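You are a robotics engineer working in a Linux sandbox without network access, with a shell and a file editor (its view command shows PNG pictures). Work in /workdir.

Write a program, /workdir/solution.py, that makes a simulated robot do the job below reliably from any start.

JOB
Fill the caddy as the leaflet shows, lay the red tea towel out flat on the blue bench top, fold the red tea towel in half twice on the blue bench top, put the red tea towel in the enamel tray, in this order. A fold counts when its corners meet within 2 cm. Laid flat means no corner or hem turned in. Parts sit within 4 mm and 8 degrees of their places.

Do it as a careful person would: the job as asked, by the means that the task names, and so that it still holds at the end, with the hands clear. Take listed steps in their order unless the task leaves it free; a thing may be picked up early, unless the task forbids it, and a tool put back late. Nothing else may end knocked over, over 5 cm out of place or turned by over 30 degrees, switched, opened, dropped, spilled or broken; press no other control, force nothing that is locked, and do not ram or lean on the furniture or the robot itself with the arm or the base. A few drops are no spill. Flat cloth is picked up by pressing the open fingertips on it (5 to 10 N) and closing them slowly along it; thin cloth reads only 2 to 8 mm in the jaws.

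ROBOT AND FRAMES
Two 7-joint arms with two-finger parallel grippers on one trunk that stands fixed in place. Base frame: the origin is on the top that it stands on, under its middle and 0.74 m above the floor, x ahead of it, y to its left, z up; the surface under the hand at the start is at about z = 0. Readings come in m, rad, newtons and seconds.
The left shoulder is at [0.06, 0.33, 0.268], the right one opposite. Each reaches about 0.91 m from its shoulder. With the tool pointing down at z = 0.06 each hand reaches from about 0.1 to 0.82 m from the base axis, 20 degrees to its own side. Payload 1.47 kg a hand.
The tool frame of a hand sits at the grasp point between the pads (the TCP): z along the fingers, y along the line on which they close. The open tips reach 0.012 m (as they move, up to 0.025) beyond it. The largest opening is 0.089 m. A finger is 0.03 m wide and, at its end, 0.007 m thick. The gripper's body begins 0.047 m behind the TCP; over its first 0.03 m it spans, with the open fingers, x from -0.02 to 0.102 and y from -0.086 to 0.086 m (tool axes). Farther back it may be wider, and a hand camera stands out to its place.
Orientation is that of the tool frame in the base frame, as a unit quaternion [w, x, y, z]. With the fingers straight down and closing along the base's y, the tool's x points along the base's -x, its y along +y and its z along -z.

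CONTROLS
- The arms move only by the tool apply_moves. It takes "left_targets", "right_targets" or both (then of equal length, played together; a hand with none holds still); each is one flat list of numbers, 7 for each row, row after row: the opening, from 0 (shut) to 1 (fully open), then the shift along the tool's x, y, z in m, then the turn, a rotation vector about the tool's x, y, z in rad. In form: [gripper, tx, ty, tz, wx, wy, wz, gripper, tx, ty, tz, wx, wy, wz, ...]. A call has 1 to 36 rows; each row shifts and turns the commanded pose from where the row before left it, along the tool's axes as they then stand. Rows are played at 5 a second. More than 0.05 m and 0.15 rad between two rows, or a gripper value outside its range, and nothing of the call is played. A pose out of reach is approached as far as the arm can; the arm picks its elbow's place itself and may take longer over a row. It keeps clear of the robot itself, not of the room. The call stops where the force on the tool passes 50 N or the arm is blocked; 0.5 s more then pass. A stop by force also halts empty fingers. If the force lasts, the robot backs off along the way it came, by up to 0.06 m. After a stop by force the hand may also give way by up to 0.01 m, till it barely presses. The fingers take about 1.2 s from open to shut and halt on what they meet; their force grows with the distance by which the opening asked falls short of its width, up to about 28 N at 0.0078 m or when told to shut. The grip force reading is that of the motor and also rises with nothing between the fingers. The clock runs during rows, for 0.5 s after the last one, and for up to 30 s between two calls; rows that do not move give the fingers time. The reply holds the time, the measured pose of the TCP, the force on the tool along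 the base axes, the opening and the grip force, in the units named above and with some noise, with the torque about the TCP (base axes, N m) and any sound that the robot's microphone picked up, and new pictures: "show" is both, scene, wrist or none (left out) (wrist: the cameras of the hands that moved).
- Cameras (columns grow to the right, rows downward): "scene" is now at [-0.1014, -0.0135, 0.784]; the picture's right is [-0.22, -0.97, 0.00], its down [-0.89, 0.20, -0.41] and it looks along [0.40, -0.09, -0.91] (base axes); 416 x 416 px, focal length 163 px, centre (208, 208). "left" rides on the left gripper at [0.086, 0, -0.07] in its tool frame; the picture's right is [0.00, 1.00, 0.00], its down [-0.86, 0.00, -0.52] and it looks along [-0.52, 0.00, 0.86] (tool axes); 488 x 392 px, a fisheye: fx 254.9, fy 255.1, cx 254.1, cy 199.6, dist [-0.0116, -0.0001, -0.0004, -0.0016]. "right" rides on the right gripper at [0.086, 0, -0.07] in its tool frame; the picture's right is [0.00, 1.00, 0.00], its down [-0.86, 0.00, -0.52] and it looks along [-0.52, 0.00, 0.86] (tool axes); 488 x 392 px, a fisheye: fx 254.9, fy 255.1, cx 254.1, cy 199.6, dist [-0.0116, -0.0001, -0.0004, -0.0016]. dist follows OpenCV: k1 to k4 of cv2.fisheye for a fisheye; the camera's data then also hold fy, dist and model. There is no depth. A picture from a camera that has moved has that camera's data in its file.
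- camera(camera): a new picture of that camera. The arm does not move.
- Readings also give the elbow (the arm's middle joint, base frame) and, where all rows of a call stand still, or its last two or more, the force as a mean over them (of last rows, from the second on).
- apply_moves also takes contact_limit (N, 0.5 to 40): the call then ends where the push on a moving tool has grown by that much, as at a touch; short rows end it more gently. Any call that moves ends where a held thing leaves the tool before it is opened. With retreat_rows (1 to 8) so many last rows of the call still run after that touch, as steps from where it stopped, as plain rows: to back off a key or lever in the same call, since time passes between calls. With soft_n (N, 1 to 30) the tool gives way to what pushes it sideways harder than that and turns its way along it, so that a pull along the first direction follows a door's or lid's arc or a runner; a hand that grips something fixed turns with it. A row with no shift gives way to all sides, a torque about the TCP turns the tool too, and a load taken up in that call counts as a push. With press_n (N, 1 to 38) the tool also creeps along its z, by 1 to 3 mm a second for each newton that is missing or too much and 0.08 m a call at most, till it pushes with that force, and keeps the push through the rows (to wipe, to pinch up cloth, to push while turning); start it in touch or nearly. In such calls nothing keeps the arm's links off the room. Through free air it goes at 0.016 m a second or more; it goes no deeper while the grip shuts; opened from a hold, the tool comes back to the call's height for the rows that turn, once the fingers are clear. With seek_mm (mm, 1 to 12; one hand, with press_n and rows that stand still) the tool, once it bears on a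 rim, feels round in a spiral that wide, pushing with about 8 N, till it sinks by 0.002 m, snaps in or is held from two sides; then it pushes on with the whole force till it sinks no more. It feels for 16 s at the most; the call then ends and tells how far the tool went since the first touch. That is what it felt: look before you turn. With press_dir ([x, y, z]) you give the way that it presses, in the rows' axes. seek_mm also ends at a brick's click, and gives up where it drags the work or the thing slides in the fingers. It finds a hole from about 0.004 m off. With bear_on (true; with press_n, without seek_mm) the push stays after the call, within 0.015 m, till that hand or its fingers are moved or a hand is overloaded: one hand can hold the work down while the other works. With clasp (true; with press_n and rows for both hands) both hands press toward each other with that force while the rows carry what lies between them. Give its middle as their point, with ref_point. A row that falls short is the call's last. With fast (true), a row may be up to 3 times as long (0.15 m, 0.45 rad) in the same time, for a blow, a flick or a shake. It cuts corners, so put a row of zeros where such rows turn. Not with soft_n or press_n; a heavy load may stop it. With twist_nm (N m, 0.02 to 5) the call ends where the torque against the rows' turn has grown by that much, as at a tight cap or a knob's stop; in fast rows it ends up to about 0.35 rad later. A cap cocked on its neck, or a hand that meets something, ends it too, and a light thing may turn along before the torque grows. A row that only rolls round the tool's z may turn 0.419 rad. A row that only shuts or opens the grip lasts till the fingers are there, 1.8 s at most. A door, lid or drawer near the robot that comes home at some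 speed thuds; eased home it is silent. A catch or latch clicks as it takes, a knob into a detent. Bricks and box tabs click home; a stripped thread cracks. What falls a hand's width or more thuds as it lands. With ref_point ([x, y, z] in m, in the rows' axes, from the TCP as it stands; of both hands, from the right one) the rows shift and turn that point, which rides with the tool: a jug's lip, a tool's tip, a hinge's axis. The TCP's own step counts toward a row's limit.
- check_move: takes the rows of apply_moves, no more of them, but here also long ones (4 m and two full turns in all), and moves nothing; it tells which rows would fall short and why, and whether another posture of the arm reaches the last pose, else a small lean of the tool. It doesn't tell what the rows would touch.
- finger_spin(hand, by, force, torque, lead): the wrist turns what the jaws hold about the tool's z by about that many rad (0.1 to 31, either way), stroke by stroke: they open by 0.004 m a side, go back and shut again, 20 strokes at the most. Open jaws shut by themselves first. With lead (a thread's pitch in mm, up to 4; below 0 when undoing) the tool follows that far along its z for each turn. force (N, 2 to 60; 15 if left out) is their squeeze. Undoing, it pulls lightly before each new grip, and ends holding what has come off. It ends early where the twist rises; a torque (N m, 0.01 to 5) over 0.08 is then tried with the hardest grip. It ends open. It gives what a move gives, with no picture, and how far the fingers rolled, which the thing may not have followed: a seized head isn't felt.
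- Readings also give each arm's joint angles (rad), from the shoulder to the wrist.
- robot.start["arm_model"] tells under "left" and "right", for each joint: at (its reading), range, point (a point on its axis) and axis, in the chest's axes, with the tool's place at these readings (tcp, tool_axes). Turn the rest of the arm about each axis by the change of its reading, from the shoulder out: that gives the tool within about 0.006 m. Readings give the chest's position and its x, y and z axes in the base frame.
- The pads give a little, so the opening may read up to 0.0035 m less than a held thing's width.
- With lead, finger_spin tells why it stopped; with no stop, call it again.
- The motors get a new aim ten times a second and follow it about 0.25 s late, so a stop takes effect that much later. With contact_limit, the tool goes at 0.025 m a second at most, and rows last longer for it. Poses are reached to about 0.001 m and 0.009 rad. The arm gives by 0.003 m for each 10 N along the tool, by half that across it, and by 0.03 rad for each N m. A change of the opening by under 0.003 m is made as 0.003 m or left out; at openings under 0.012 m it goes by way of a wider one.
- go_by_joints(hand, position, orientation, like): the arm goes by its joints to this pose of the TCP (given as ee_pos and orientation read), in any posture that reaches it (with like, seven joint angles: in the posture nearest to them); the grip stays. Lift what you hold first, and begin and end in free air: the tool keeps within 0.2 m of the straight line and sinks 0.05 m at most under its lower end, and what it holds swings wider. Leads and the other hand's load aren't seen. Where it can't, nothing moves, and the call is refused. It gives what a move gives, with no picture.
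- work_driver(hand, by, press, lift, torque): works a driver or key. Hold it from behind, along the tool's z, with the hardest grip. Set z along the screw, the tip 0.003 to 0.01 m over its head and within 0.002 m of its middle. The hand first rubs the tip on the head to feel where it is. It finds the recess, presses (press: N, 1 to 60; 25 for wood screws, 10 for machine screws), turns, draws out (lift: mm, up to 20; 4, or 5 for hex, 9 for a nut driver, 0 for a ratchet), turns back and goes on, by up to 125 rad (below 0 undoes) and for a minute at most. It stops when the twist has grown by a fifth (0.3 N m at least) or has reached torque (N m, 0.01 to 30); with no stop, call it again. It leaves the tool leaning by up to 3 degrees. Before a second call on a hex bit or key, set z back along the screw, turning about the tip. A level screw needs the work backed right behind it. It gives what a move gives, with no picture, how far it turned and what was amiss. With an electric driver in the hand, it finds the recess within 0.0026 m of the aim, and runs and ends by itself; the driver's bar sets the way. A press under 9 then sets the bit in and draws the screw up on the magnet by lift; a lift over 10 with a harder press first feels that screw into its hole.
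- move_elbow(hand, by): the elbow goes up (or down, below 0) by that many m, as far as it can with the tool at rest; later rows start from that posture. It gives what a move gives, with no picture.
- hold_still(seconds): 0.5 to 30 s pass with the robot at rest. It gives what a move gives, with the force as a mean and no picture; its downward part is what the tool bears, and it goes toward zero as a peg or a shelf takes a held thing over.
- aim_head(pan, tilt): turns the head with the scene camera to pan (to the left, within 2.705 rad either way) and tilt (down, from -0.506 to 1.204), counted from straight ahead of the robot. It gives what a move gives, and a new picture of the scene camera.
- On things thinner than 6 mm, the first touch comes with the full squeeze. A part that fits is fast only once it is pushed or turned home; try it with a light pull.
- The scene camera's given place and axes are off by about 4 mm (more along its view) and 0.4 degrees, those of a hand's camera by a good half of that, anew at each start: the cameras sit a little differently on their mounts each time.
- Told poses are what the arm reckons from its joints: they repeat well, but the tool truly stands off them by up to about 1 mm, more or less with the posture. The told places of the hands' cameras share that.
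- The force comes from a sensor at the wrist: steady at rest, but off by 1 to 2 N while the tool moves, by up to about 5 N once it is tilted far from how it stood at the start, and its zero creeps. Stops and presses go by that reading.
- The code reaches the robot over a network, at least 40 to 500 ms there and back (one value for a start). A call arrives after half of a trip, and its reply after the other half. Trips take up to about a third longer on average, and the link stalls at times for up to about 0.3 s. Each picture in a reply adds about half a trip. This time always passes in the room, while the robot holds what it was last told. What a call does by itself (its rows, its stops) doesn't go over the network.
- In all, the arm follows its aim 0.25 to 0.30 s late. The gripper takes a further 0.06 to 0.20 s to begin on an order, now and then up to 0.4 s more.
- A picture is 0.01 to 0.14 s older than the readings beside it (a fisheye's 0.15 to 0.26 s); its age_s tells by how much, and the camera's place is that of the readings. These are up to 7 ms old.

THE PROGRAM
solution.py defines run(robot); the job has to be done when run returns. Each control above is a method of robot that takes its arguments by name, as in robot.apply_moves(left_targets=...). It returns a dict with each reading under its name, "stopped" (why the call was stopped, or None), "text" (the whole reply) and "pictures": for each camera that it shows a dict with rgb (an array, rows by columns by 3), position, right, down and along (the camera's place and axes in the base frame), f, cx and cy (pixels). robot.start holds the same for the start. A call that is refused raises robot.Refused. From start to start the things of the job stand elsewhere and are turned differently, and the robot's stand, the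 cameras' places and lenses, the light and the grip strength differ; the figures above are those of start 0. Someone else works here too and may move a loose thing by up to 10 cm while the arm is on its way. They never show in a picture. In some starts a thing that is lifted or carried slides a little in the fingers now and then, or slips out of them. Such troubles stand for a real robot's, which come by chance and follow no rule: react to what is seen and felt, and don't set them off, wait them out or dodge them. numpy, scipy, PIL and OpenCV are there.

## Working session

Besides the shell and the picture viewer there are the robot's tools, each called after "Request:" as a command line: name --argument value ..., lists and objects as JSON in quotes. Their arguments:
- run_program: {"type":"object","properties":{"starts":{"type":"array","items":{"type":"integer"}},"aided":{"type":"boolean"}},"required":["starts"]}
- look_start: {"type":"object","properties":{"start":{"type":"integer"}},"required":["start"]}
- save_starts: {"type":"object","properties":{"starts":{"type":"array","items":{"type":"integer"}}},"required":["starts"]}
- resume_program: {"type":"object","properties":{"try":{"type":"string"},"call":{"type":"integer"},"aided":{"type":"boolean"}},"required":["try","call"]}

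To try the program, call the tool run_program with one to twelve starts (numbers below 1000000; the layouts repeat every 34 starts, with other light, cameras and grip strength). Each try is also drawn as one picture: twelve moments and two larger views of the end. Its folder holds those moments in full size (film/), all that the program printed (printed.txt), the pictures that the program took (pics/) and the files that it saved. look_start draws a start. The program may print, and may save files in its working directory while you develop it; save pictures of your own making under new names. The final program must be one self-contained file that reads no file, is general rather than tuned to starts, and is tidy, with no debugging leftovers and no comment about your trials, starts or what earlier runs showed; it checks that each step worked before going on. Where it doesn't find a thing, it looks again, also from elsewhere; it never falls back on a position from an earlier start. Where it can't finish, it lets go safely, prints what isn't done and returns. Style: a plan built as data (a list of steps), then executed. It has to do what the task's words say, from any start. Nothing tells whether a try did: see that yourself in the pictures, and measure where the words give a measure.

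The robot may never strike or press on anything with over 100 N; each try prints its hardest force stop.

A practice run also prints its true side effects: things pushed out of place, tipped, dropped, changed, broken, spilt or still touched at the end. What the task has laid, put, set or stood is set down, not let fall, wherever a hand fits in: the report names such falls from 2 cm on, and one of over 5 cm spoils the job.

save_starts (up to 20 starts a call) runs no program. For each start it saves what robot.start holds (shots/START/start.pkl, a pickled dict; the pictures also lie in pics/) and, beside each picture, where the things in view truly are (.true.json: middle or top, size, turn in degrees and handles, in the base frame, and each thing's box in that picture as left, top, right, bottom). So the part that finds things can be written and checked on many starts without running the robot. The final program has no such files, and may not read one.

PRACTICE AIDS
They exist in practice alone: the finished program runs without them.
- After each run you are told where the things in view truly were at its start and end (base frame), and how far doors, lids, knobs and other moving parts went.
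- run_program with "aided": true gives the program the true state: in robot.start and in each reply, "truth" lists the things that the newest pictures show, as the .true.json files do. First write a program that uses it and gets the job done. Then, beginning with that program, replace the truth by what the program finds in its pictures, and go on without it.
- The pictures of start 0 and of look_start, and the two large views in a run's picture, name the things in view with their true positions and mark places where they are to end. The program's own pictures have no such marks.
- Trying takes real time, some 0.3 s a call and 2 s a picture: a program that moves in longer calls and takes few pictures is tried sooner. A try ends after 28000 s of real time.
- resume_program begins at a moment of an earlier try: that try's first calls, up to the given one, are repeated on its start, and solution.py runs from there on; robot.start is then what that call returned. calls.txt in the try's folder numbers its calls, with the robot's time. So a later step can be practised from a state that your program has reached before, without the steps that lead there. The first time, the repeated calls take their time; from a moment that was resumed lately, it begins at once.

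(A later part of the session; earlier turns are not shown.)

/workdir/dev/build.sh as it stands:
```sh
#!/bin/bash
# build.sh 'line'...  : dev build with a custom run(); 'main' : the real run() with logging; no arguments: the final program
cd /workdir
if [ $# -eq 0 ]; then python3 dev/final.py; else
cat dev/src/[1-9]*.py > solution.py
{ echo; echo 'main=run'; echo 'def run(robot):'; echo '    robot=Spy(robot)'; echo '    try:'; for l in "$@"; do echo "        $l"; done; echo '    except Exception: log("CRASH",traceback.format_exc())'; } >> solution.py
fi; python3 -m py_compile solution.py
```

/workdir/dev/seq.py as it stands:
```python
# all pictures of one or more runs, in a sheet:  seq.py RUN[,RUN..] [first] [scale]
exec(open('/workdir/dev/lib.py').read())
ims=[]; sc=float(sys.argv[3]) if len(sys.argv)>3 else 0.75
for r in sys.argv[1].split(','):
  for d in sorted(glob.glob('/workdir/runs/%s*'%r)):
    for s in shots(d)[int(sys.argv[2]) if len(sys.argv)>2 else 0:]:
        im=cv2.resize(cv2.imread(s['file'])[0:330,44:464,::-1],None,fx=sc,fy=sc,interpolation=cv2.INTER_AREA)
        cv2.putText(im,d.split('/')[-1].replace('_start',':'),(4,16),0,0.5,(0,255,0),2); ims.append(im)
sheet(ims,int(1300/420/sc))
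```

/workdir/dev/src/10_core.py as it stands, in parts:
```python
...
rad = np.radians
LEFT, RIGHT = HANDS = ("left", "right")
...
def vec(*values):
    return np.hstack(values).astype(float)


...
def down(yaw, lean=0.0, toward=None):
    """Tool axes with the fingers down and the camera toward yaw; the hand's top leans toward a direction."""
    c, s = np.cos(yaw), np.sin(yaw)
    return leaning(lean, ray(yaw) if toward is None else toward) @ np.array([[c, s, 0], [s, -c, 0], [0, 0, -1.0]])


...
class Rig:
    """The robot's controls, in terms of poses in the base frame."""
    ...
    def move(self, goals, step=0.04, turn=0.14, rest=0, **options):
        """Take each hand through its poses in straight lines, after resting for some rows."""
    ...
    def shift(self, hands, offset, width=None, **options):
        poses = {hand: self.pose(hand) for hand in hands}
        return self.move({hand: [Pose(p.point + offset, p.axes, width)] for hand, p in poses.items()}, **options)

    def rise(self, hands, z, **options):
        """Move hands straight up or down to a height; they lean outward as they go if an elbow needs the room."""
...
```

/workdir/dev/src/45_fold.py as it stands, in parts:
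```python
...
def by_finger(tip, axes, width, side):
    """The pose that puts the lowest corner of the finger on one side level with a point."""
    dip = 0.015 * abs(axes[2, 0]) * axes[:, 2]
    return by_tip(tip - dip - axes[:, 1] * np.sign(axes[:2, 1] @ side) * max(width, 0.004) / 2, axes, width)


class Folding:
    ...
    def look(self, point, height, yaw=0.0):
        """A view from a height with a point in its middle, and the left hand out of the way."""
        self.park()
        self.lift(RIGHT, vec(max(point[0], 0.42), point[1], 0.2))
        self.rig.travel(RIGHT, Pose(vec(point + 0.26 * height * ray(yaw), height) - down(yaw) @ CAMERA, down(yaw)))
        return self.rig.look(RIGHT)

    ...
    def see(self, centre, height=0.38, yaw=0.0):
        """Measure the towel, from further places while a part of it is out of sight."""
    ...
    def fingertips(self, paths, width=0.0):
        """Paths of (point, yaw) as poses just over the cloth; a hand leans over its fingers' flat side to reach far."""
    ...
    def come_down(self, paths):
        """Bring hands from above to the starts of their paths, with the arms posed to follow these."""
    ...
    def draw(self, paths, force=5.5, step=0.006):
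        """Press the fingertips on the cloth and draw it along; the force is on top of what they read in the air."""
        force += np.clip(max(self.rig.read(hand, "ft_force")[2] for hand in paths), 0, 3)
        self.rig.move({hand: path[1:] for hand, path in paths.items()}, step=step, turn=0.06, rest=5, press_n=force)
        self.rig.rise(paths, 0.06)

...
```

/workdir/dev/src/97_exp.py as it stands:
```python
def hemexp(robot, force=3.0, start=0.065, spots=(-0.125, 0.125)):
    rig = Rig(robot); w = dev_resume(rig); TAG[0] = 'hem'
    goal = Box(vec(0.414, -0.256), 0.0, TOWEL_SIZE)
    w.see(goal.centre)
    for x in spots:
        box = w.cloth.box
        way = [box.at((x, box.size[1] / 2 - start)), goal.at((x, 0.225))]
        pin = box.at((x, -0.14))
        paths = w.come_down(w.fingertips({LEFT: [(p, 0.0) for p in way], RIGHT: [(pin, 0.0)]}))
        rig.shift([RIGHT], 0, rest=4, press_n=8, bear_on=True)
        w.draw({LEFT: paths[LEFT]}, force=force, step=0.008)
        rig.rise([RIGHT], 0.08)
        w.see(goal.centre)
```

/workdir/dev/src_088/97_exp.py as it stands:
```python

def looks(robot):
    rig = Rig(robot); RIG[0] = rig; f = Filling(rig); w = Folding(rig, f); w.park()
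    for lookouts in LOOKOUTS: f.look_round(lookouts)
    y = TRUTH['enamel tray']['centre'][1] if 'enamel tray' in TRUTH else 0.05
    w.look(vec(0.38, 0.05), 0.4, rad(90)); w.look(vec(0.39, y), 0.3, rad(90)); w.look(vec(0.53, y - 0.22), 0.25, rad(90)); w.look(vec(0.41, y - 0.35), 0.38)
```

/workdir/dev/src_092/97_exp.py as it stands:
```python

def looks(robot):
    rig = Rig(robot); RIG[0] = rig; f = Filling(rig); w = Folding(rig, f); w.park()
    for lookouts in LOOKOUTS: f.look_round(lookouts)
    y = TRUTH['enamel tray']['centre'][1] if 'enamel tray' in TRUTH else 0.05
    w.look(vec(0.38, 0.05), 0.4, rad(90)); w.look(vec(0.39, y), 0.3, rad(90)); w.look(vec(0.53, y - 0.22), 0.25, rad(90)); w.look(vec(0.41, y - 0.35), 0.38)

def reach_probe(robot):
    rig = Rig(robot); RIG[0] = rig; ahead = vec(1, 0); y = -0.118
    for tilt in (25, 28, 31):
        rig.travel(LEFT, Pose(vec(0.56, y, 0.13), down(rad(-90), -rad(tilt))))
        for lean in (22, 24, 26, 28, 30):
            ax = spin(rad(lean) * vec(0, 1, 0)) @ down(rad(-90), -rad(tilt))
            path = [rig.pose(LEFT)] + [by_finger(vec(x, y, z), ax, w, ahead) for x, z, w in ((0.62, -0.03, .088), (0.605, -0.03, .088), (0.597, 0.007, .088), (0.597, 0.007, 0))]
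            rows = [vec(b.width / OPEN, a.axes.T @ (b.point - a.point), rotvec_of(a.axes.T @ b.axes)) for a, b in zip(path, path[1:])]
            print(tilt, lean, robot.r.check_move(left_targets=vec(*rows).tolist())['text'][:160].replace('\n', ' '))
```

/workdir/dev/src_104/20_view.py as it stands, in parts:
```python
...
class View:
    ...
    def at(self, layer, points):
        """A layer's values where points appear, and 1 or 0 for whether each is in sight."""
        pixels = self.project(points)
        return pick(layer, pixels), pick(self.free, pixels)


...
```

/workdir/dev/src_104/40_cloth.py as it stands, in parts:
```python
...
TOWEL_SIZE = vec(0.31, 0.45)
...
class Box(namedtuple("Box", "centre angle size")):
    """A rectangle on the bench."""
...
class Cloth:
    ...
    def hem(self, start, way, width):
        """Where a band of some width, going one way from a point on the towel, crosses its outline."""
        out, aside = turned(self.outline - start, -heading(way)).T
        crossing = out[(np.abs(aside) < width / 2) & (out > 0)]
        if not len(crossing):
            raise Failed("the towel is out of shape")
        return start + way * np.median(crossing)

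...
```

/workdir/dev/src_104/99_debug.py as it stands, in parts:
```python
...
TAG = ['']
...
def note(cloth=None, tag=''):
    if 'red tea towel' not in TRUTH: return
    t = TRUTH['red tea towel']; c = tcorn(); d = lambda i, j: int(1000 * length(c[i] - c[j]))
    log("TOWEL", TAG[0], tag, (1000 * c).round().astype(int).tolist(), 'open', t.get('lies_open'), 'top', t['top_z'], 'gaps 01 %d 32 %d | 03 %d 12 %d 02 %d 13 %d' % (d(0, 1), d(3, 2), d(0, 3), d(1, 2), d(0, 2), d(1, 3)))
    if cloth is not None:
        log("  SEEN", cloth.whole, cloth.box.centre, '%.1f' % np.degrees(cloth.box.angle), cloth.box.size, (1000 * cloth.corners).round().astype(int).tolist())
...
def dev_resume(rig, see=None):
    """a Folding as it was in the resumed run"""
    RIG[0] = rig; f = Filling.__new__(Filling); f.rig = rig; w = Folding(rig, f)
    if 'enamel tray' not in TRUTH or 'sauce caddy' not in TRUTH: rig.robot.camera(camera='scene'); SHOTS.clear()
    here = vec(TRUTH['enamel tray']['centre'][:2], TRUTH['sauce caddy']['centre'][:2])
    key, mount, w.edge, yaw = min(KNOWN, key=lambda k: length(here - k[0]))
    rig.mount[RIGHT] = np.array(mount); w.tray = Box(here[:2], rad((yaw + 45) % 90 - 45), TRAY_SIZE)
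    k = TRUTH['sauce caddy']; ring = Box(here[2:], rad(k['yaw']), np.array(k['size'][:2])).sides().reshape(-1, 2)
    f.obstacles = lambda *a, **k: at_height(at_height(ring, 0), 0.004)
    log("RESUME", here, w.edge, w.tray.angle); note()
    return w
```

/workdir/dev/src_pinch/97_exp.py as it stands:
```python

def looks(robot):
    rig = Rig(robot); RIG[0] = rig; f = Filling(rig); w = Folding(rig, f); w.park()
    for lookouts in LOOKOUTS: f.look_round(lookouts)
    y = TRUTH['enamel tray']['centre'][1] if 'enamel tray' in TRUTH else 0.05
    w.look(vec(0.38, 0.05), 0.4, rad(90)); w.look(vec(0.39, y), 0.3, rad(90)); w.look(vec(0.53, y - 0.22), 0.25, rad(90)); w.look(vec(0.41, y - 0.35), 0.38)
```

```bash
cd /workdir; sed -i "s/here = vec(TRUTH\['enamel tray'\]\['centre'\]\[:2\]/here = vec((TRUTH.get('enamel tray') or TRUTH['towel tray'])[ 'centre' if 'enamel tray' in TRUTH else 'top'][:2]/" dev/src/99_debug.py; dev/build.sh 'hemexp(robot)'
```

```text
(no output)
```

Request:
resume_program --try "104_start1031" --call 263 --aided true

```text
start 1031: the program ran to its end; ended at 561 s after 32 calls; force stops 0; side effects: none; picture: runs/106_start1031/film.png
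truly, at the start (base frame, m): sauce caddy middle [0.511, -0.638, 0.017], turned 93.0 degrees; tomato sauce bottle middle [0.344, -0.475, 0.065], turned 144.0 degrees; mustard bottle middle [0.334, -0.633, 0.065], turned -9.0 degrees; relish bottle middle [0.301, -0.559, 0.065], turned -144.0 degrees; salt pot middle [0.391, -0.752, 0.035], turned -5.0 degrees; pepper pot middle [0.327, -0.784, 0.035], turned -114.0 degrees; herb pot middle [0.394, -0.572, 0.035], turned -89.0 degrees; red tea towel middle [0.364, -0.24, 0.003], its own corners [[0.436, -0.199, 0.002], [0.18, -0.036, 0.004], [0.352, -0.265, 0.002], [0.543, -0.443, 0.004]], 72% lying open; blue bench top top [0.24, -0.25, 0.0], turned 90.0 degrees; towel tray top [0.395, 0.095, 0.004], turned 90.0 degrees; leaflet middle [0.08, -0.7, 0.133], turned 93.0 degrees; enamel tray middle [0.395, 0.095, 0.015], turned 90.0 degrees
truly, at the end (base frame, m): sauce caddy middle [0.511, -0.637, 0.017], turned 93.0 degrees; tomato sauce bottle middle [0.486, -0.702, 0.073], turned 142.0 degrees; mustard bottle middle [0.481, -0.64, 0.073], turned -6.0 degrees; relish bottle middle [0.478, -0.577, 0.073], turned -129.0 degrees; salt pot middle [0.548, -0.697, 0.043], turned 13.0 degrees; pepper pot middle [0.545, -0.634, 0.043], turned -111.0 degrees; herb pot middle [0.538, -0.571, 0.043], turned -132.0 degrees; red tea towel middle [0.411, -0.23, 0.001], its own corners [[0.577, -0.054, 0.003], [0.263, -0.053, 0.005], [0.25, -0.444, 0.001], [0.564, -0.449, 0.001]], 93% lying open; blue bench top top [0.24, -0.25, 0.0], turned 90.0 degrees; towel tray top [0.395, 0.097, 0.004], turned 90.0 degrees
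```

```bash
cd /workdir; grep -E "TOWEL|SEEN|CRASH|Error|>>" runs/106_start1031/log.txt | cut -c1-200; python3 dev/seq.py 106 0 0.9
```

```text
TOWEL   [[570, -71, 6], [264, -78, 7], [256, -469, 1], [571, -458, 1]] open 0.91 top 0.013 gaps 01 306 32 315 | 03 387 12 391 02 506 13 488
TOWEL hem  [[570, -71, 6], [264, -78, 7], [256, -469, 1], [571, -458, 1]] open 0.91 top 0.013 gaps 01 306 32 315 | 03 387 12 391 02 506 13 488
  SEEN True [ 0.411  -0.2568] 0.0 [0.318  0.4344] [[568, -42], [266, -45], [259, -467], [568, -454]]
TOWEL hem  [[574, -66, 4], [263, -51, 5], [250, -445, 1], [562, -449, 1]] open 0.92 top 0.016 gaps 01 311 32 312 | 03 383 12 394 02 498 13 497
  SEEN True [ 0.4085 -0.2412] -2.5 [0.3211 0.4375] [[577, -32], [259, -18], [252, -442], [561, -445]]
TOWEL hem  [[577, -54, 3], [263, -53, 5], [250, -444, 1], [564, -449, 1]] open 0.93 top 0.017 gaps 01 314 32 314 | 03 395 12 391 02 508 13 497
  SEEN True [ 0.41   -0.2405] -2.0 [0.3221 0.4369] [[577, -30], [259, -19], [253, -442], [562, -445]]
```

View /tmp/o.png

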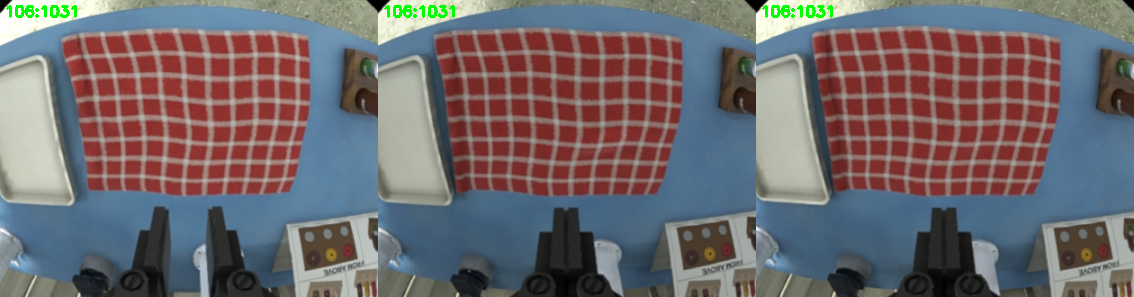

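```bash
cd /workdir; grep -E "#" runs/106_start1031/log.txt | sed -n 4,20p | cut -c1-150; cat >> dev/src/97_exp.py <<'E'
def hemexp2(robot, pinforce=4.0, force=8, start=0.03, spots=(-0.125, 0.125), stroke=0.07):
    rig = Rig(robot); w = dev_resume(rig); TAG[0] = 'hem'
    goal = Box(vec(0.414, -0.256), 0.0, TOWEL_SIZE)
    w.see(goal.centre)
    for x in spots:
        box = w.cloth.box
        pin = w.cloth.hem(box.at((x, 0)), vec(0, 1), 0.03) - (0, start)
        way = [pin - (0, 0.3), pin - (0, 0.3 + stroke)]
        paths = w.come_down(w.fingertips({RIGHT: [(p, 0.0) for p in way], LEFT: [(pin, 0.0)]}))
        rig.shift([LEFT], 0, rest=4, press_n=pinforce, bear_on=True)
        w.draw({RIGHT: paths[RIGHT]}, force=force, step=0.008)
        rig.look(LEFT); note(None, 'drawn')
        rig.rise([LEFT], 0.08)
        w.see(goal.centre)
E
dev/build.sh 'hemexp2(robot)'
```

```text
  #4 pic 0 right
  #5 go_by r [0.2855, -0.3971, 0.1193] F [-0.1, -0.3, 0.4] w 0.02 0.1 t 511.0 elb [-0.05 -0.18  0.5 ]
  #6 go_by l [0.2858, -0.1049, 0.1194] F [0.0, 0.2, 0.1] w 0.02 0.0 t 513.9 elb [0.11 0.23 0.54]
  #7 apply l [0.286, -0.1042, 0.0744] F [0.1, 0.4, 0.4] w 0.0 22.5 t 515.0 elb [0.12 0.21 0.53]
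  #7 apply r [0.2864, -0.3967, 0.0747] F [-0.2, -0.2, 0.4] w 0.0 22.8 t 515.0 elb [-0.02 -0.21  0.53]
  #8 apply l [0.2864, -0.1044, 0.0386] F [-0.4, 0.3, 0.0] w 0.0 22.8 t 517.3 elb [0.13 0.19 0.52]
  #8 apply r [0.286, -0.3966, 0.0374] F [-0.1, -0.4, 0.0] w 0.0 22.5 t 517.3 elb [ 0.02 -0.25  0.55]
  #9 apply l [0.2862, -0.1045, 0.0342] F [-0.4, 0.4, 0.4] w 0.0 22.7 t 518.1 elb [0.13 0.19 0.52]
  #9 apply r [0.2861, -0.3966, 0.0339] F [-0.3, -0.4, 0.4] w 0.0 22.8 t 518.1 elb [ 0.03 -0.25  0.55]
  #10 apply r [0.2873, -0.3974, 0.0258] F [-0.3, -1.4, 5.6] w 0.0 23.1 t 519.9 elb [ 0.04 -0.26  0.56]
  #11 apply l [0.2891, -0.032, 0.0259] F [-0.2, -3.1, 4.0] w 0.0 23.0 t 523.7 elb [0.13 0.23 0.54]
  #12 apply l [0.2892, -0.0307, 0.0585] F [0.5, -0.2, 0.2] w 0.0 22.9 t 524.8 elb [0.11 0.25 0.55]
  #13 apply r [0.2855, -0.3971, 0.078] F [-0.6, -0.5, 0.3] w 0.0 22.7 t 526.0 elb [-0.03 -0.21  0.53]
  #14 apply l [0.289, -0.0312, 0.1993] F [0.0, 0.2, 0.2] w 0.0 22.2 t 528.3 elb [0.07 0.31 0.56]
  #15 go_by l [0.3295, 0.5002, 0.1999] F [-0.1, 0.0, 0.3] w 0.0 23.1 t 531.7 elb [-0.02  0.28  0.55]
  #16 apply r [0.4214, -0.2551, 0.2003] F [-0.1, -0.6, 0.6] w 0.0 22.4 t 534.0 elb [ 0.01 -0.22  0.54]
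  #17 go_by r [0.427, -0.256, 0.3097] F [-0.3, -0.7, 0.2] w 0.0 22.6 t 535.9 elb [ 0.01 -0.34  0.56]
```

Request:
resume_program --try "104_start1031" --call 263 --aided true

```text
start 1031: the program ran to its end; ended at 560 s after 34 calls; force stops 0; side effects: none; picture: runs/107_start1031/film.png
truly, at the start (base frame, m): sauce caddy middle [0.511, -0.638, 0.017], turned 93.0 degrees; tomato sauce bottle middle [0.344, -0.475, 0.065], turned 144.0 degrees; mustard bottle middle [0.334, -0.633, 0.065], turned -9.0 degrees; relish bottle middle [0.301, -0.559, 0.065], turned -144.0 degrees; salt pot middle [0.391, -0.752, 0.035], turned -5.0 degrees; pepper pot middle [0.327, -0.784, 0.035], turned -114.0 degrees; herb pot middle [0.394, -0.572, 0.035], turned -89.0 degrees; red tea towel middle [0.364, -0.24, 0.003], its own corners [[0.436, -0.199, 0.002], [0.18, -0.036, 0.004], [0.352, -0.265, 0.002], [0.543, -0.443, 0.004]], 72% lying open; blue bench top top [0.24, -0.25, 0.0], turned 90.0 degrees; towel tray top [0.395, 0.095, 0.004], turned 90.0 degrees; leaflet middle [0.08, -0.7, 0.133], turned 93.0 degrees; enamel tray middle [0.395, 0.095, 0.015], turned 90.0 degrees
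truly, at the end (base frame, m): sauce caddy middle [0.511, -0.637, 0.017], turned 93.0 degrees; tomato sauce bottle middle [0.486, -0.702, 0.073], turned 142.0 degrees; mustard bottle middle [0.481, -0.64, 0.073], turned -6.0 degrees; relish bottle middle [0.478, -0.577, 0.073], turned -129.0 degrees; salt pot middle [0.548, -0.697, 0.043], turned 13.0 degrees; pepper pot middle [0.545, -0.634, 0.043], turned -111.0 degrees; herb pot middle [0.538, -0.571, 0.043], turned -132.0 degrees; red tea towel middle [0.417, -0.283, 0.002], its own corners [[0.575, -0.104, 0.005], [0.273, -0.12, 0.005], [0.258, -0.501, 0.001], [0.573, -0.497, 0.001]], 90% lying open; blue bench top top [0.24, -0.25, 0.0], turned 90.0 degrees; towel tray top [0.395, 0.095, 0.004], turned 90.0 degrees
```

```bash
cd /workdir; grep -E "TOWEL|SEEN|CRASH|Error|>>" runs/107_start1031/log.txt | cut -c1-200; python3 dev/seq.py 107 0 0.9
```

```text
TOWEL   [[570, -71, 6], [264, -78, 7], [256, -469, 1], [571, -458, 1]] open 0.91 top 0.013 gaps 01 306 32 315 | 03 387 12 391 02 506 13 488
TOWEL hem  [[570, -71, 6], [264, -78, 7], [256, -469, 1], [571, -458, 1]] open 0.91 top 0.013 gaps 01 306 32 315 | 03 387 12 391 02 506 13 488
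  SEEN True [ 0.411  -0.2568] 0.0 [0.318  0.4344] [[568, -42], [266, -45], [259, -466], [567, -454]]
TOWEL hem drawn [[567, -77, 6], [266, -86, 2], [261, -484, 1], [574, -457, 1]] open 0.9 top 0.013 gaps 01 301 32 314 | 03 380 12 398 02 509 13 482
TOWEL hem  [[567, -77, 6], [259, -93, 8], [261, -484, 1], [574, -457, 1]] open 0.9 top 0.013 gaps 01 308 32 314 | 03 380 12 391 02 509 13 481
  SEEN True [ 0.4126 -0.2658] 3.0 [0.3287 0.4253] [[563, -47], [259, -64], [264, -482], [573, -452]]
TOWEL hem drawn [[566, -93, 2], [274, -120, 5], [258, -501, 1], [573, -498, 1]] open 0.9 top 0.028 gaps 01 293 32 315 | 03 405 12 381 02 511 13 481
TOWEL hem  [[575, -104, 5], [273, -120, 5], [258, -501, 1], [573, -497, 1]] open 0.9 top 0.024 gaps 01 302 32 315 | 03 393 12 381 02 508 13 481
  SEEN True [ 0.414  -0.2928] 0.0 [0.316  0.4295] [[570, -80], [270, -84], [260, -498], [570, -492]]
```

View /tmp/o.png

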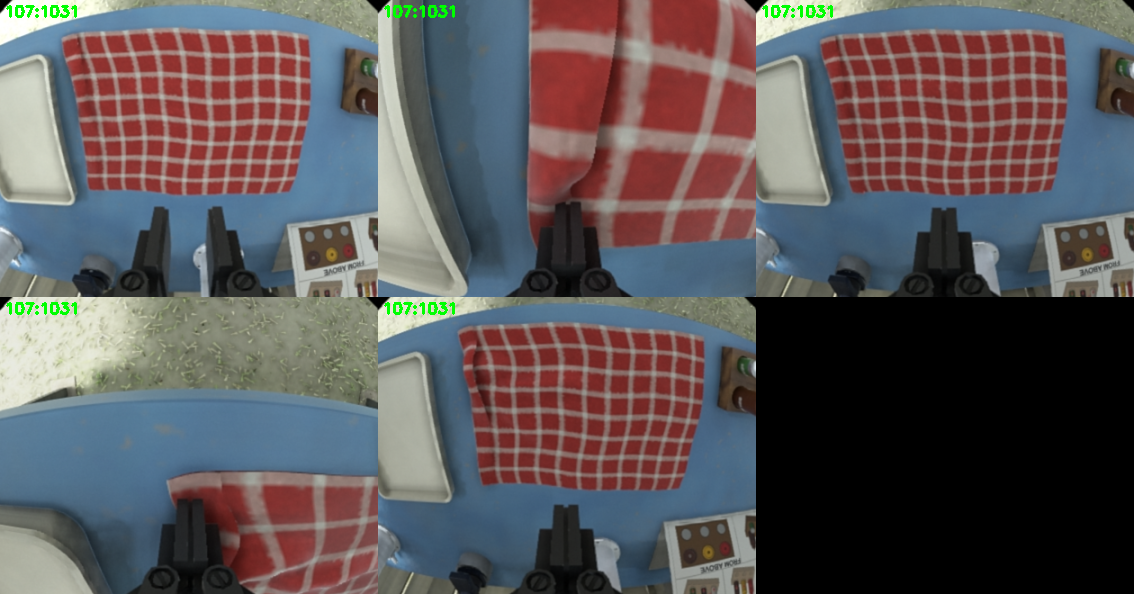

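```bash
cd /workdir; cat >> dev/src/97_exp.py <<'E'
def hemexp3(robot, lean=35, spots=(-0.135, -0.03, 0.12), z0=0.003, way=None):
    rig = Rig(robot); w = dev_resume(rig); TAG[0] = 'hem'
    goal = Box(vec(0.414, -0.256), 0.0, TOWEL_SIZE)
    w.see(goal.centre); out = vec(0, 1)
    for x in spots:
        box = w.cloth.box
        hem = w.cloth.hem(box.at((x, 0)), out, 0.03)
        axes = down(0, rad(lean), -out)
        stations = way or [(-0.06, 0.012), (-0.06, z0), (-0.024, z0), (-0.012, 0.018), (0.0, 0.03), (0.02, 0.036)]
        path = [by_finger(vec(hem + o * out, z), axes, 0.088, -out) for o, z in stations]
        paths = w.come_down({LEFT: path, **w.fingertips({RIGHT: [(hem - 0.39 * out, 0.0)]})})
        rig.shift([RIGHT], 0, rest=4, press_n=8, bear_on=True)
        rig.move({LEFT: path[1:3]}, step=0.004); rig.look(LEFT); note(None, 'pushed')
        rig.move({LEFT: path[3:]}, step=0.004); rig.look(LEFT); note(None, 'lifted')
        rig.rise(HANDS, 0.1)
        w.see(goal.centre)
E
dev/build.sh 'hemexp3(robot)'
```

```text
(no output)
```

Request:
resume_program --try "104_start1031" --call 263 --aided true

```text
start 1031: the program ran to its end; ended at 575 s after 41 calls; force stops 0; side effects: none; picture: runs/108_start1031/film.png
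truly, at the start (base frame, m): sauce caddy middle [0.511, -0.638, 0.017], turned 93.0 degrees; tomato sauce bottle middle [0.344, -0.475, 0.065], turned 144.0 degrees; mustard bottle middle [0.334, -0.633, 0.065], turned -9.0 degrees; relish bottle middle [0.301, -0.559, 0.065], turned -144.0 degrees; salt pot middle [0.391, -0.752, 0.035], turned -5.0 degrees; pepper pot middle [0.327, -0.784, 0.035], turned -114.0 degrees; herb pot middle [0.394, -0.572, 0.035], turned -89.0 degrees; red tea towel middle [0.364, -0.24, 0.003], its own corners [[0.436, -0.199, 0.002], [0.18, -0.036, 0.004], [0.352, -0.265, 0.002], [0.543, -0.443, 0.004]], 72% lying open; blue bench top top [0.24, -0.25, 0.0], turned 90.0 degrees; towel tray top [0.395, 0.095, 0.004], turned 90.0 degrees; leaflet middle [0.08, -0.7, 0.133], turned 93.0 degrees; enamel tray middle [0.395, 0.095, 0.015], turned 90.0 degrees
truly, at the end (base frame, m): sauce caddy middle [0.511, -0.637, 0.017], turned 93.0 degrees; tomato sauce bottle middle [0.486, -0.702, 0.073], turned 142.0 degrees; mustard bottle middle [0.481, -0.64, 0.073], turned -6.0 degrees; relish bottle middle [0.478, -0.577, 0.073], turned -129.0 degrees; salt pot middle [0.548, -0.697, 0.043], turned 13.0 degrees; pepper pot middle [0.545, -0.634, 0.043], turned -111.0 degrees; herb pot middle [0.538, -0.571, 0.043], turned -132.0 degrees; red tea towel middle [0.406, -0.22, 0.001], its own corners [[0.583, -0.067, 0.004], [0.276, -0.048, 0.003], [0.234, -0.417, 0.001], [0.542, -0.449, 0.001]], 91% lying open; blue bench top top [0.24, -0.25, 0.0], turned 90.0 degrees; towel tray top [0.395, 0.095, 0.004], turned 90.0 degrees
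```

```bash
cd /workdir; grep -E "TOWEL|SEEN|CRASH|Error|Failed|>>" runs/108_start1031/log.txt | cut -c1-200; python3 dev/seq.py 108 1 0.9
```

```text
TOWEL   [[570, -71, 6], [264, -78, 7], [256, -469, 1], [571, -458, 1]] open 0.91 top 0.013 gaps 01 306 32 315 | 03 387 12 391 02 506 13 488
TOWEL hem  [[570, -71, 6], [264, -78, 7], [256, -469, 1], [571, -458, 1]] open 0.91 top 0.013 gaps 01 306 32 315 | 03 387 12 391 02 506 13 488
  SEEN True [ 0.411  -0.2568] 0.0 [0.318  0.4344] [[568, -42], [266, -45], [259, -466], [567, -454]]
TOWEL hem pushed [[582, -67, 6], [275, -49, 5], [229, -429, 1], [543, -452, 1]] open 0.92 top 0.014 gaps 01 307 32 314 | 03 387 12 382 02 505 13 483
TOWEL hem lifted [[582, -67, 6], [275, -49, 5], [228, -428, 1], [541, -451, 1]] open 0.92 top 0.015 gaps 01 307 32 313 | 03 386 12 381 02 505 13 482
TOWEL hem  [[582, -67, 6], [275, -49, 5], [228, -428, 1], [541, -451, 1]] open 0.92 top 0.015 gaps 01 307 32 313 | 03 386 12 381 02 505 13 482
  SEEN True [ 0.4028 -0.2338] -6.5 [0.3212 0.433 ] [[583, -38], [270, -11], [231, -426], [540, -447]]
TOWEL hem pushed [[583, -67, 4], [277, -47, 3], [236, -415, 1], [542, -449, 1]] open 0.9 top 0.017 gaps 01 306 32 307 | 03 384 12 370 02 491 13 481
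TOWEL hem lifted [[583, -67, 4], [276, -48, 3], [234, -417, 1], [542, -449, 1]] open 0.91 top 0.017 gaps 01 307 32 309 | 03 384 12 371 02 494 13 481
TOWEL hem  [[583, -67, 4], [276, -48, 3], [234, -417, 1], [542, -449, 1]] open 0.91 top 0.017 gaps 01 307 32 309 | 03 384 12 371 02 494 13 481
  SEEN True [ 0.4094 -0.233 ] -4.0 [0.3271 0.4351] [[587, -37], [267, -10], [236, -415], [540, -445]]
CRASH Traceback (most recent call last):
    raise Failed(f"a pose is out of the {hand} arm's reach")
<run_path>.Failed: a pose is out of the left arm's reach
```

View /tmp/o.png

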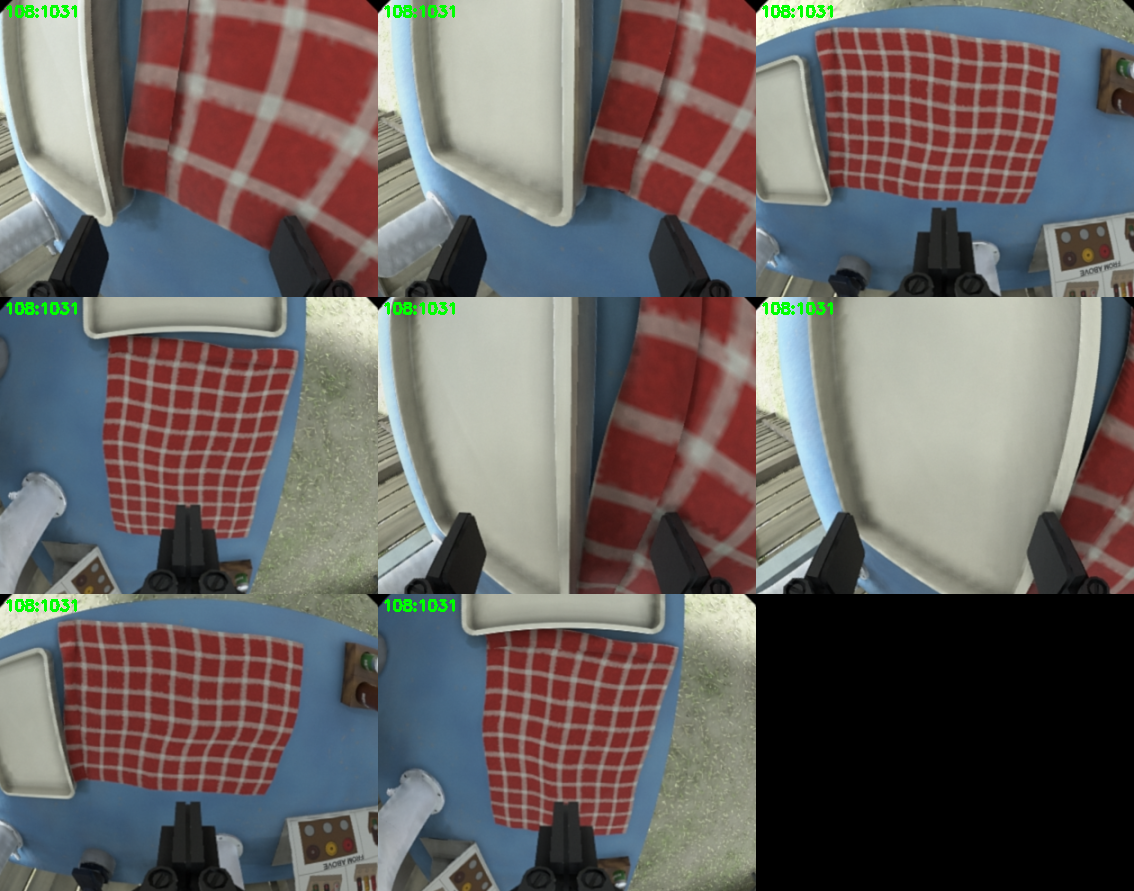

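```bash
cd /workdir; grep -E "#" runs/108_start1031/log.txt | sed -n 8,36p | cut -c1-130
```

```text
  #7 apply r [0.2762, -0.4857, 0.0737] F [-0.2, -0.4, 0.3] w 0.0 22.4 t 515.2 elb [ 0.   -0.29  0.56]
  #8 apply l [0.276, -0.1272, 0.0528] F [0.2, -0.1, 0.2] w 0.0881 0.1 t 517.5 elb [0.17 0.1  0.43]
  #8 apply r [0.2762, -0.4854, 0.0378] F [-0.1, -0.4, 0.3] w 0.0 22.5 t 517.5 elb [ 0.04 -0.32  0.56]
  #9 apply l [0.276, -0.127, 0.0486] F [0.1, 0.1, 0.5] w 0.0881 0.1 t 518.4 elb [0.17 0.1  0.43]
  #9 apply r [0.2762, -0.4858, 0.034] F [-0.1, -0.5, 0.4] w 0.0 22.8 t 518.4 elb [ 0.05 -0.32  0.57]
  #10 apply r [0.2764, -0.4857, 0.0245] F [-4.1, 1.9, 12.3] w 0.0 22.7 t 520.1 elb [ 0.06 -0.33  0.57]
  #11 apply l [0.2766, -0.0915, 0.0392] F [0.0, -0.9, 2.2] w 0.0884 0.1 t 523.3 elb [0.17 0.12 0.45]
  #12 pic 1 left
  #13 apply l [0.2757, -0.0471, 0.0712] F [0.0, 0.1, 0.3] w 0.0881 0.1 t 527.5 elb [0.16 0.16 0.49]
  #14 pic 2 left
  #15 apply l [0.2757, -0.0465, 0.0997] F [0.2, 0.1, -0.2] w 0.0881 0.1 t 528.8 elb [0.15 0.17 0.5 ]
  #15 apply r [0.276, -0.4856, 0.0976] F [-0.3, -0.5, 0.0] w 0.0 22.9 t 528.8 elb [-0.02 -0.28  0.55]
  #16 apply l [0.2751, -0.0467, 0.1993] F [0.5, -0.1, 0.2] w 0.0881 0.0 t 530.9 elb [0.13 0.19 0.52]
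  #17 go_by l [0.3299, 0.5, 0.1991] F [-0.4, 0.0, 0.0] w 0.0881 0.1 t 533.8 elb [-0.02  0.28  0.55]
  #18 apply r [0.4188, -0.2556, 0.2] F [-0.3, -0.6, 0.3] w 0.0 23.1 t 536.6 elb [ 0.01 -0.29  0.56]
  #19 go_by r [0.4268, -0.2563, 0.3097] F [-0.3, -0.5, 0.4] w 0.0 22.6 t 538.0 elb [ 0.01 -0.34  0.56]
  #20 pic 3 right
  #21 go_by r [0.4003, -0.1429, 0.3097] F [-0.1, -0.5, 0.3] w 0.0 22.7 t 540.8 elb [ 0.02 -0.35  0.56]
  #22 pic 4 right
  #23 go_by r [0.3727, -0.4217, 0.1201] F [-0.3, -0.8, 0.2] w 0.0 22.9 t 543.2 elb [ 0.02 -0.32  0.56]
  #24 go_by l [0.3728, -0.0626, 0.1192] F [-0.2, 0.2, 0.2] w 0.0881 0.1 t 546.1 elb [0.2  0.16 0.47]
  #25 apply l [0.3733, -0.0622, 0.088] F [0.0, 0.1, 0.4] w 0.0881 0.0 t 547.2 elb [0.2  0.15 0.46]
  #25 apply r [0.3725, -0.4206, 0.0728] F [-0.3, -0.6, 0.0] w 0.0 22.4 t 547.2 elb [ 0.06 -0.33  0.57]
  #26 apply l [0.373, -0.0637, 0.0537] F [0.0, 0.1, 0.0] w 0.0881 0.0 t 550.3 elb [0.21 0.14 0.44]
  #26 apply r [0.3742, -0.4211, 0.039] F [0.0, -0.4, 0.4] w 0.0 22.8 t 550.3 elb [ 0.09 -0.34  0.56]
  #27 apply l [0.3729, -0.0624, 0.0482] F [0.0, -0.3, 0.4] w 0.0881 0.1 t 551.1 elb [0.21 0.14 0.44]
  #27 apply r [0.3732, -0.421, 0.0344] F [-0.2, -0.4, 0.2] w 0.0 22.6 t 551.1 elb [ 0.1  -0.34  0.56]
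  #28 apply r [0.3742, -0.4211, 0.0257] F [-2.0, 0.7, 11.0] w 0.0 23.1 t 552.8 elb [ 0.11 -0.34  0.56]
  #29 apply l [0.3734, -0.0276, 0.0401] F [0.1, -2.8, 3.1] w 0.0888 1.4 t 555.9 elb [0.21 0.16 0.46]
```

```bash
cd /workdir; sed -i 's/hem - 0.39 \* out/hem - 0.37 * out/' dev/src/97_exp.py; dev/build.sh 'hemexp3(robot, spots=(-0.115,-0.02), way=[(-0.06, 0.012), (-0.06, 0.0035), (-0.018, 0.0035), (-0.008, 0.018), (0.004, 0.03), (0.02, 0.036)])'
```

```text
(no output)
```

Request:
resume_program --try "104_start1031" --call 263 --aided true

```text
start 1031: the program ran to its end; ended at 564 s after 36 calls; force stops 0; side effects: none; picture: runs/109_start1031/film.png
truly, at the start (base frame, m): sauce caddy middle [0.511, -0.638, 0.017], turned 93.0 degrees; tomato sauce bottle middle [0.344, -0.475, 0.065], turned 144.0 degrees; mustard bottle middle [0.334, -0.633, 0.065], turned -9.0 degrees; relish bottle middle [0.301, -0.559, 0.065], turned -144.0 degrees; salt pot middle [0.391, -0.752, 0.035], turned -5.0 degrees; pepper pot middle [0.327, -0.784, 0.035], turned -114.0 degrees; herb pot middle [0.394, -0.572, 0.035], turned -89.0 degrees; red tea towel middle [0.364, -0.24, 0.003], its own corners [[0.436, -0.199, 0.002], [0.18, -0.036, 0.004], [0.352, -0.265, 0.002], [0.543, -0.443, 0.004]], 72% lying open; blue bench top top [0.24, -0.25, 0.0], turned 90.0 degrees; towel tray top [0.395, 0.095, 0.004], turned 90.0 degrees; leaflet middle [0.08, -0.7, 0.133], turned 93.0 degrees; enamel tray middle [0.395, 0.095, 0.015], turned 90.0 degrees
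truly, at the end (base frame, m): sauce caddy middle [0.511, -0.637, 0.017], turned 93.0 degrees; tomato sauce bottle middle [0.486, -0.702, 0.073], turned 142.0 degrees; mustard bottle middle [0.481, -0.64, 0.073], turned -6.0 degrees; relish bottle middle [0.478, -0.577, 0.073], turned -129.0 degrees; salt pot middle [0.548, -0.697, 0.043], turned 13.0 degrees; pepper pot middle [0.545, -0.634, 0.043], turned -111.0 degrees; herb pot middle [0.538, -0.571, 0.043], turned -132.0 degrees; red tea towel middle [0.412, -0.244, 0.001], its own corners [[0.573, -0.071, 0.004], [0.263, -0.075, 0.006], [0.256, -0.464, 0.001], [0.57, -0.457, 0.001]], 91% lying open; blue bench top top [0.24, -0.25, 0.0], turned 90.0 degrees; towel tray top [0.395, 0.095, 0.004], turned 90.0 degrees
```

```bash
cd /workdir; grep -E "TOWEL|SEEN|CRASH|Error|Failed|>>" runs/109_start1031/log.txt | cut -c1-200; python3 dev/seq.py 109 1 0.9
```

```text
TOWEL   [[570, -71, 6], [264, -78, 7], [256, -469, 1], [571, -458, 1]] open 0.91 top 0.013 gaps 01 306 32 315 | 03 387 12 391 02 506 13 488
TOWEL hem  [[570, -71, 6], [264, -78, 7], [256, -469, 1], [571, -458, 1]] open 0.91 top 0.013 gaps 01 306 32 315 | 03 387 12 391 02 506 13 488
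  SEEN True [ 0.411 -0.257] 0.0 [0.318 0.434] [[568, -42], [266, -45], [258, -465], [567, -454]]
TOWEL hem pushed [[571, -71, 6], [265, -72, 5], [256, -467, 1], [570, -457, 1]] open 0.91 top 0.012 gaps 01 306 32 314 | 03 386 12 395 02 506 13 491
TOWEL hem lifted [[571, -71, 6], [263, -76, 6], [256, -468, 1], [570, -457, 1]] open 0.91 top 0.012 gaps 01 308 32 314 | 03 386 12 392 02 506 13 489
TOWEL hem  [[571, -71, 6], [263, -76, 6], [256, -468, 1], [570, -457, 1]] open 0.91 top 0.012 gaps 01 308 32 314 | 03 386 12 392 02 506 13 489
  SEEN True [ 0.4124 -0.2564] 1.0 [0.3239 0.4336] [[568, -39], [263, -45], [259, -466], [569, -452]]
TOWEL hem pushed [[573, -70, 4], [264, -75, 6], [256, -464, 1], [570, -457, 1]] open 0.92 top 0.013 gaps 01 309 32 314 | 03 387 12 389 02 505 13 489
TOWEL hem lifted [[573, -71, 4], [263, -75, 6], [256, -464, 1], [570, -457, 1]] open 0.91 top 0.013 gaps 01 310 32 314 | 03 386 12 389 02 504 13 490
TOWEL hem  [[573, -71, 4], [263, -75, 6], [256, -464, 1], [570, -457, 1]] open 0.91 top 0.013 gaps 01 310 32 314 | 03 386 12 389 02 504 13 490
  SEEN True [ 0.414  -0.2554] 0.5 [0.3235 0.4362] [[572, -38], [260, -44], [260, -464], [568, -452]]
```

View /tmp/o.png

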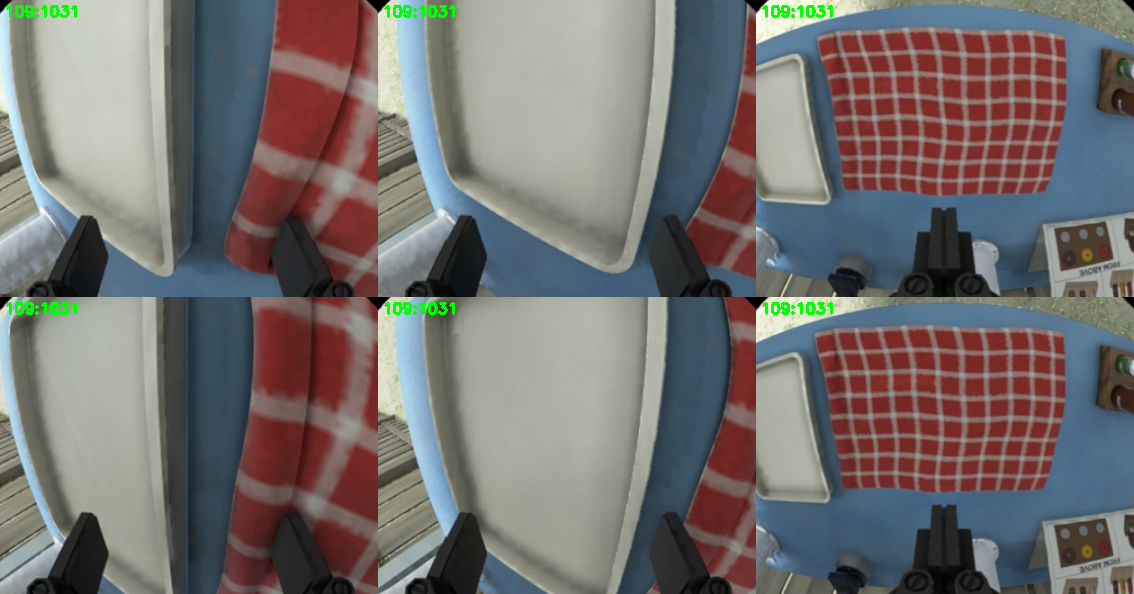

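```bash
cd /workdir; dev/build.sh 'hemexp3(robot, spots=(-0.115,-0.02), way=[(-0.055, 0.012), (-0.055, 0.0035), (0.004, 0.004), (0.01, 0.02), (0.02, 0.034), (0.04, 0.04)])'
```

```text
(no output)
```

Request:
resume_program --try "104_start1031" --call 263 --aided true

```text
start 1031: the program ran to its end; ended at 567 s after 36 calls; force stops 0; side effects: none; picture: runs/110_start1031/film.png
truly, at the start (base frame, m): sauce caddy middle [0.511, -0.638, 0.017], turned 93.0 degrees; tomato sauce bottle middle [0.344, -0.475, 0.065], turned 144.0 degrees; mustard bottle middle [0.334, -0.633, 0.065], turned -9.0 degrees; relish bottle middle [0.301, -0.559, 0.065], turned -144.0 degrees; salt pot middle [0.391, -0.752, 0.035], turned -5.0 degrees; pepper pot middle [0.327, -0.784, 0.035], turned -114.0 degrees; herb pot middle [0.394, -0.572, 0.035], turned -89.0 degrees; red tea towel middle [0.364, -0.24, 0.003], its own corners [[0.436, -0.199, 0.002], [0.18, -0.036, 0.004], [0.352, -0.265, 0.002], [0.543, -0.443, 0.004]], 72% lying open; blue bench top top [0.24, -0.25, 0.0], turned 90.0 degrees; towel tray top [0.395, 0.095, 0.004], turned 90.0 degrees; leaflet middle [0.08, -0.7, 0.133], turned 93.0 degrees; enamel tray middle [0.395, 0.095, 0.015], turned 90.0 degrees
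truly, at the end (base frame, m): sauce caddy middle [0.511, -0.637, 0.017], turned 93.0 degrees; tomato sauce bottle middle [0.486, -0.702, 0.073], turned 142.0 degrees; mustard bottle middle [0.481, -0.64, 0.073], turned -6.0 degrees; relish bottle middle [0.478, -0.577, 0.073], turned -129.0 degrees; salt pot middle [0.548, -0.697, 0.043], turned 13.0 degrees; pepper pot middle [0.545, -0.634, 0.043], turned -111.0 degrees; herb pot middle [0.538, -0.571, 0.043], turned -132.0 degrees; red tea towel middle [0.412, -0.242, 0.001], its own corners [[0.57, -0.007, 0.001], [0.264, -0.012, 0.011], [0.256, -0.464, 0.001], [0.57, -0.458, 0.001]], 98% lying open; blue bench top top [0.24, -0.25, 0.0], turned 90.0 degrees; towel tray top [0.395, 0.111, 0.004], turned 90.0 degrees; enamel tray middle [0.395, 0.111, 0.015], turned 90.0 degrees
```

```bash
cd /workdir; grep -E "TOWEL|SEEN|CRASH|Error|Failed|>>" runs/110_start1031/log.txt | cut -c1-200; python3 dev/seq.py 110 1 0.9
```

```text
TOWEL   [[570, -71, 6], [264, -78, 7], [256, -469, 1], [571, -458, 1]] open 0.91 top 0.013 gaps 01 306 32 315 | 03 387 12 391 02 506 13 488
TOWEL hem  [[570, -71, 6], [264, -78, 7], [256, -469, 1], [571, -458, 1]] open 0.91 top 0.013 gaps 01 306 32 315 | 03 387 12 391 02 506 13 488
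  SEEN True [ 0.411  -0.2565] 0.0 [0.318 0.435] [[568, -42], [265, -45], [258, -466], [566, -455]]
TOWEL hem pushed [[569, -74, 4], [269, -36, 22], [257, -469, 1], [571, -457, 1]] open 0.92 top 0.022 gaps 01 302 32 314 | 03 383 12 433 02 503 13 518
TOWEL hem lifted [[564, -16, 23], [263, -18, 15], [257, -469, 1], [571, -457, 1]] open 0.97 top 0.023 gaps 01 301 32 314 | 03 441 12 451 02 547 13 536
TOWEL hem  [[564, -16, 23], [263, -18, 15], [256, -469, 1], [571, -458, 1]] open 0.97 top 0.023 gaps 01 301 32 315 | 03 442 12 451 02 548 13 537
  SEEN True [ 0.4108 -0.2389] -0.5 [0.3215 0.472 ] [[566, -7], [256, -7], [258, -466], [568, -455]]
TOWEL hem pushed [[569, -12, 20], [262, -17, 16], [256, -466, 1], [571, -457, 1]] open 0.98 top 0.02 gaps 01 307 32 315 | 03 445 12 449 02 551 13 537
TOWEL hem lifted [[570, -7, 1], [264, -12, 11], [256, -464, 1], [570, -458, 1]] open 0.98 top 0.012 gaps 01 306 32 314 | 03 451 12 452 02 554 13 540
TOWEL hem  [[570, -7, 1], [264, -12, 11], [256, -464, 1], [570, -458, 1]] open 0.98 top 0.012 gaps 01 306 32 314 | 03 451 12 452 02 554 13 540
  SEEN True [ 0.4122 -0.2393] -1.0 [0.321  0.4673] [[569, -12], [260, -5], [258, -461], [569, -454]]
```

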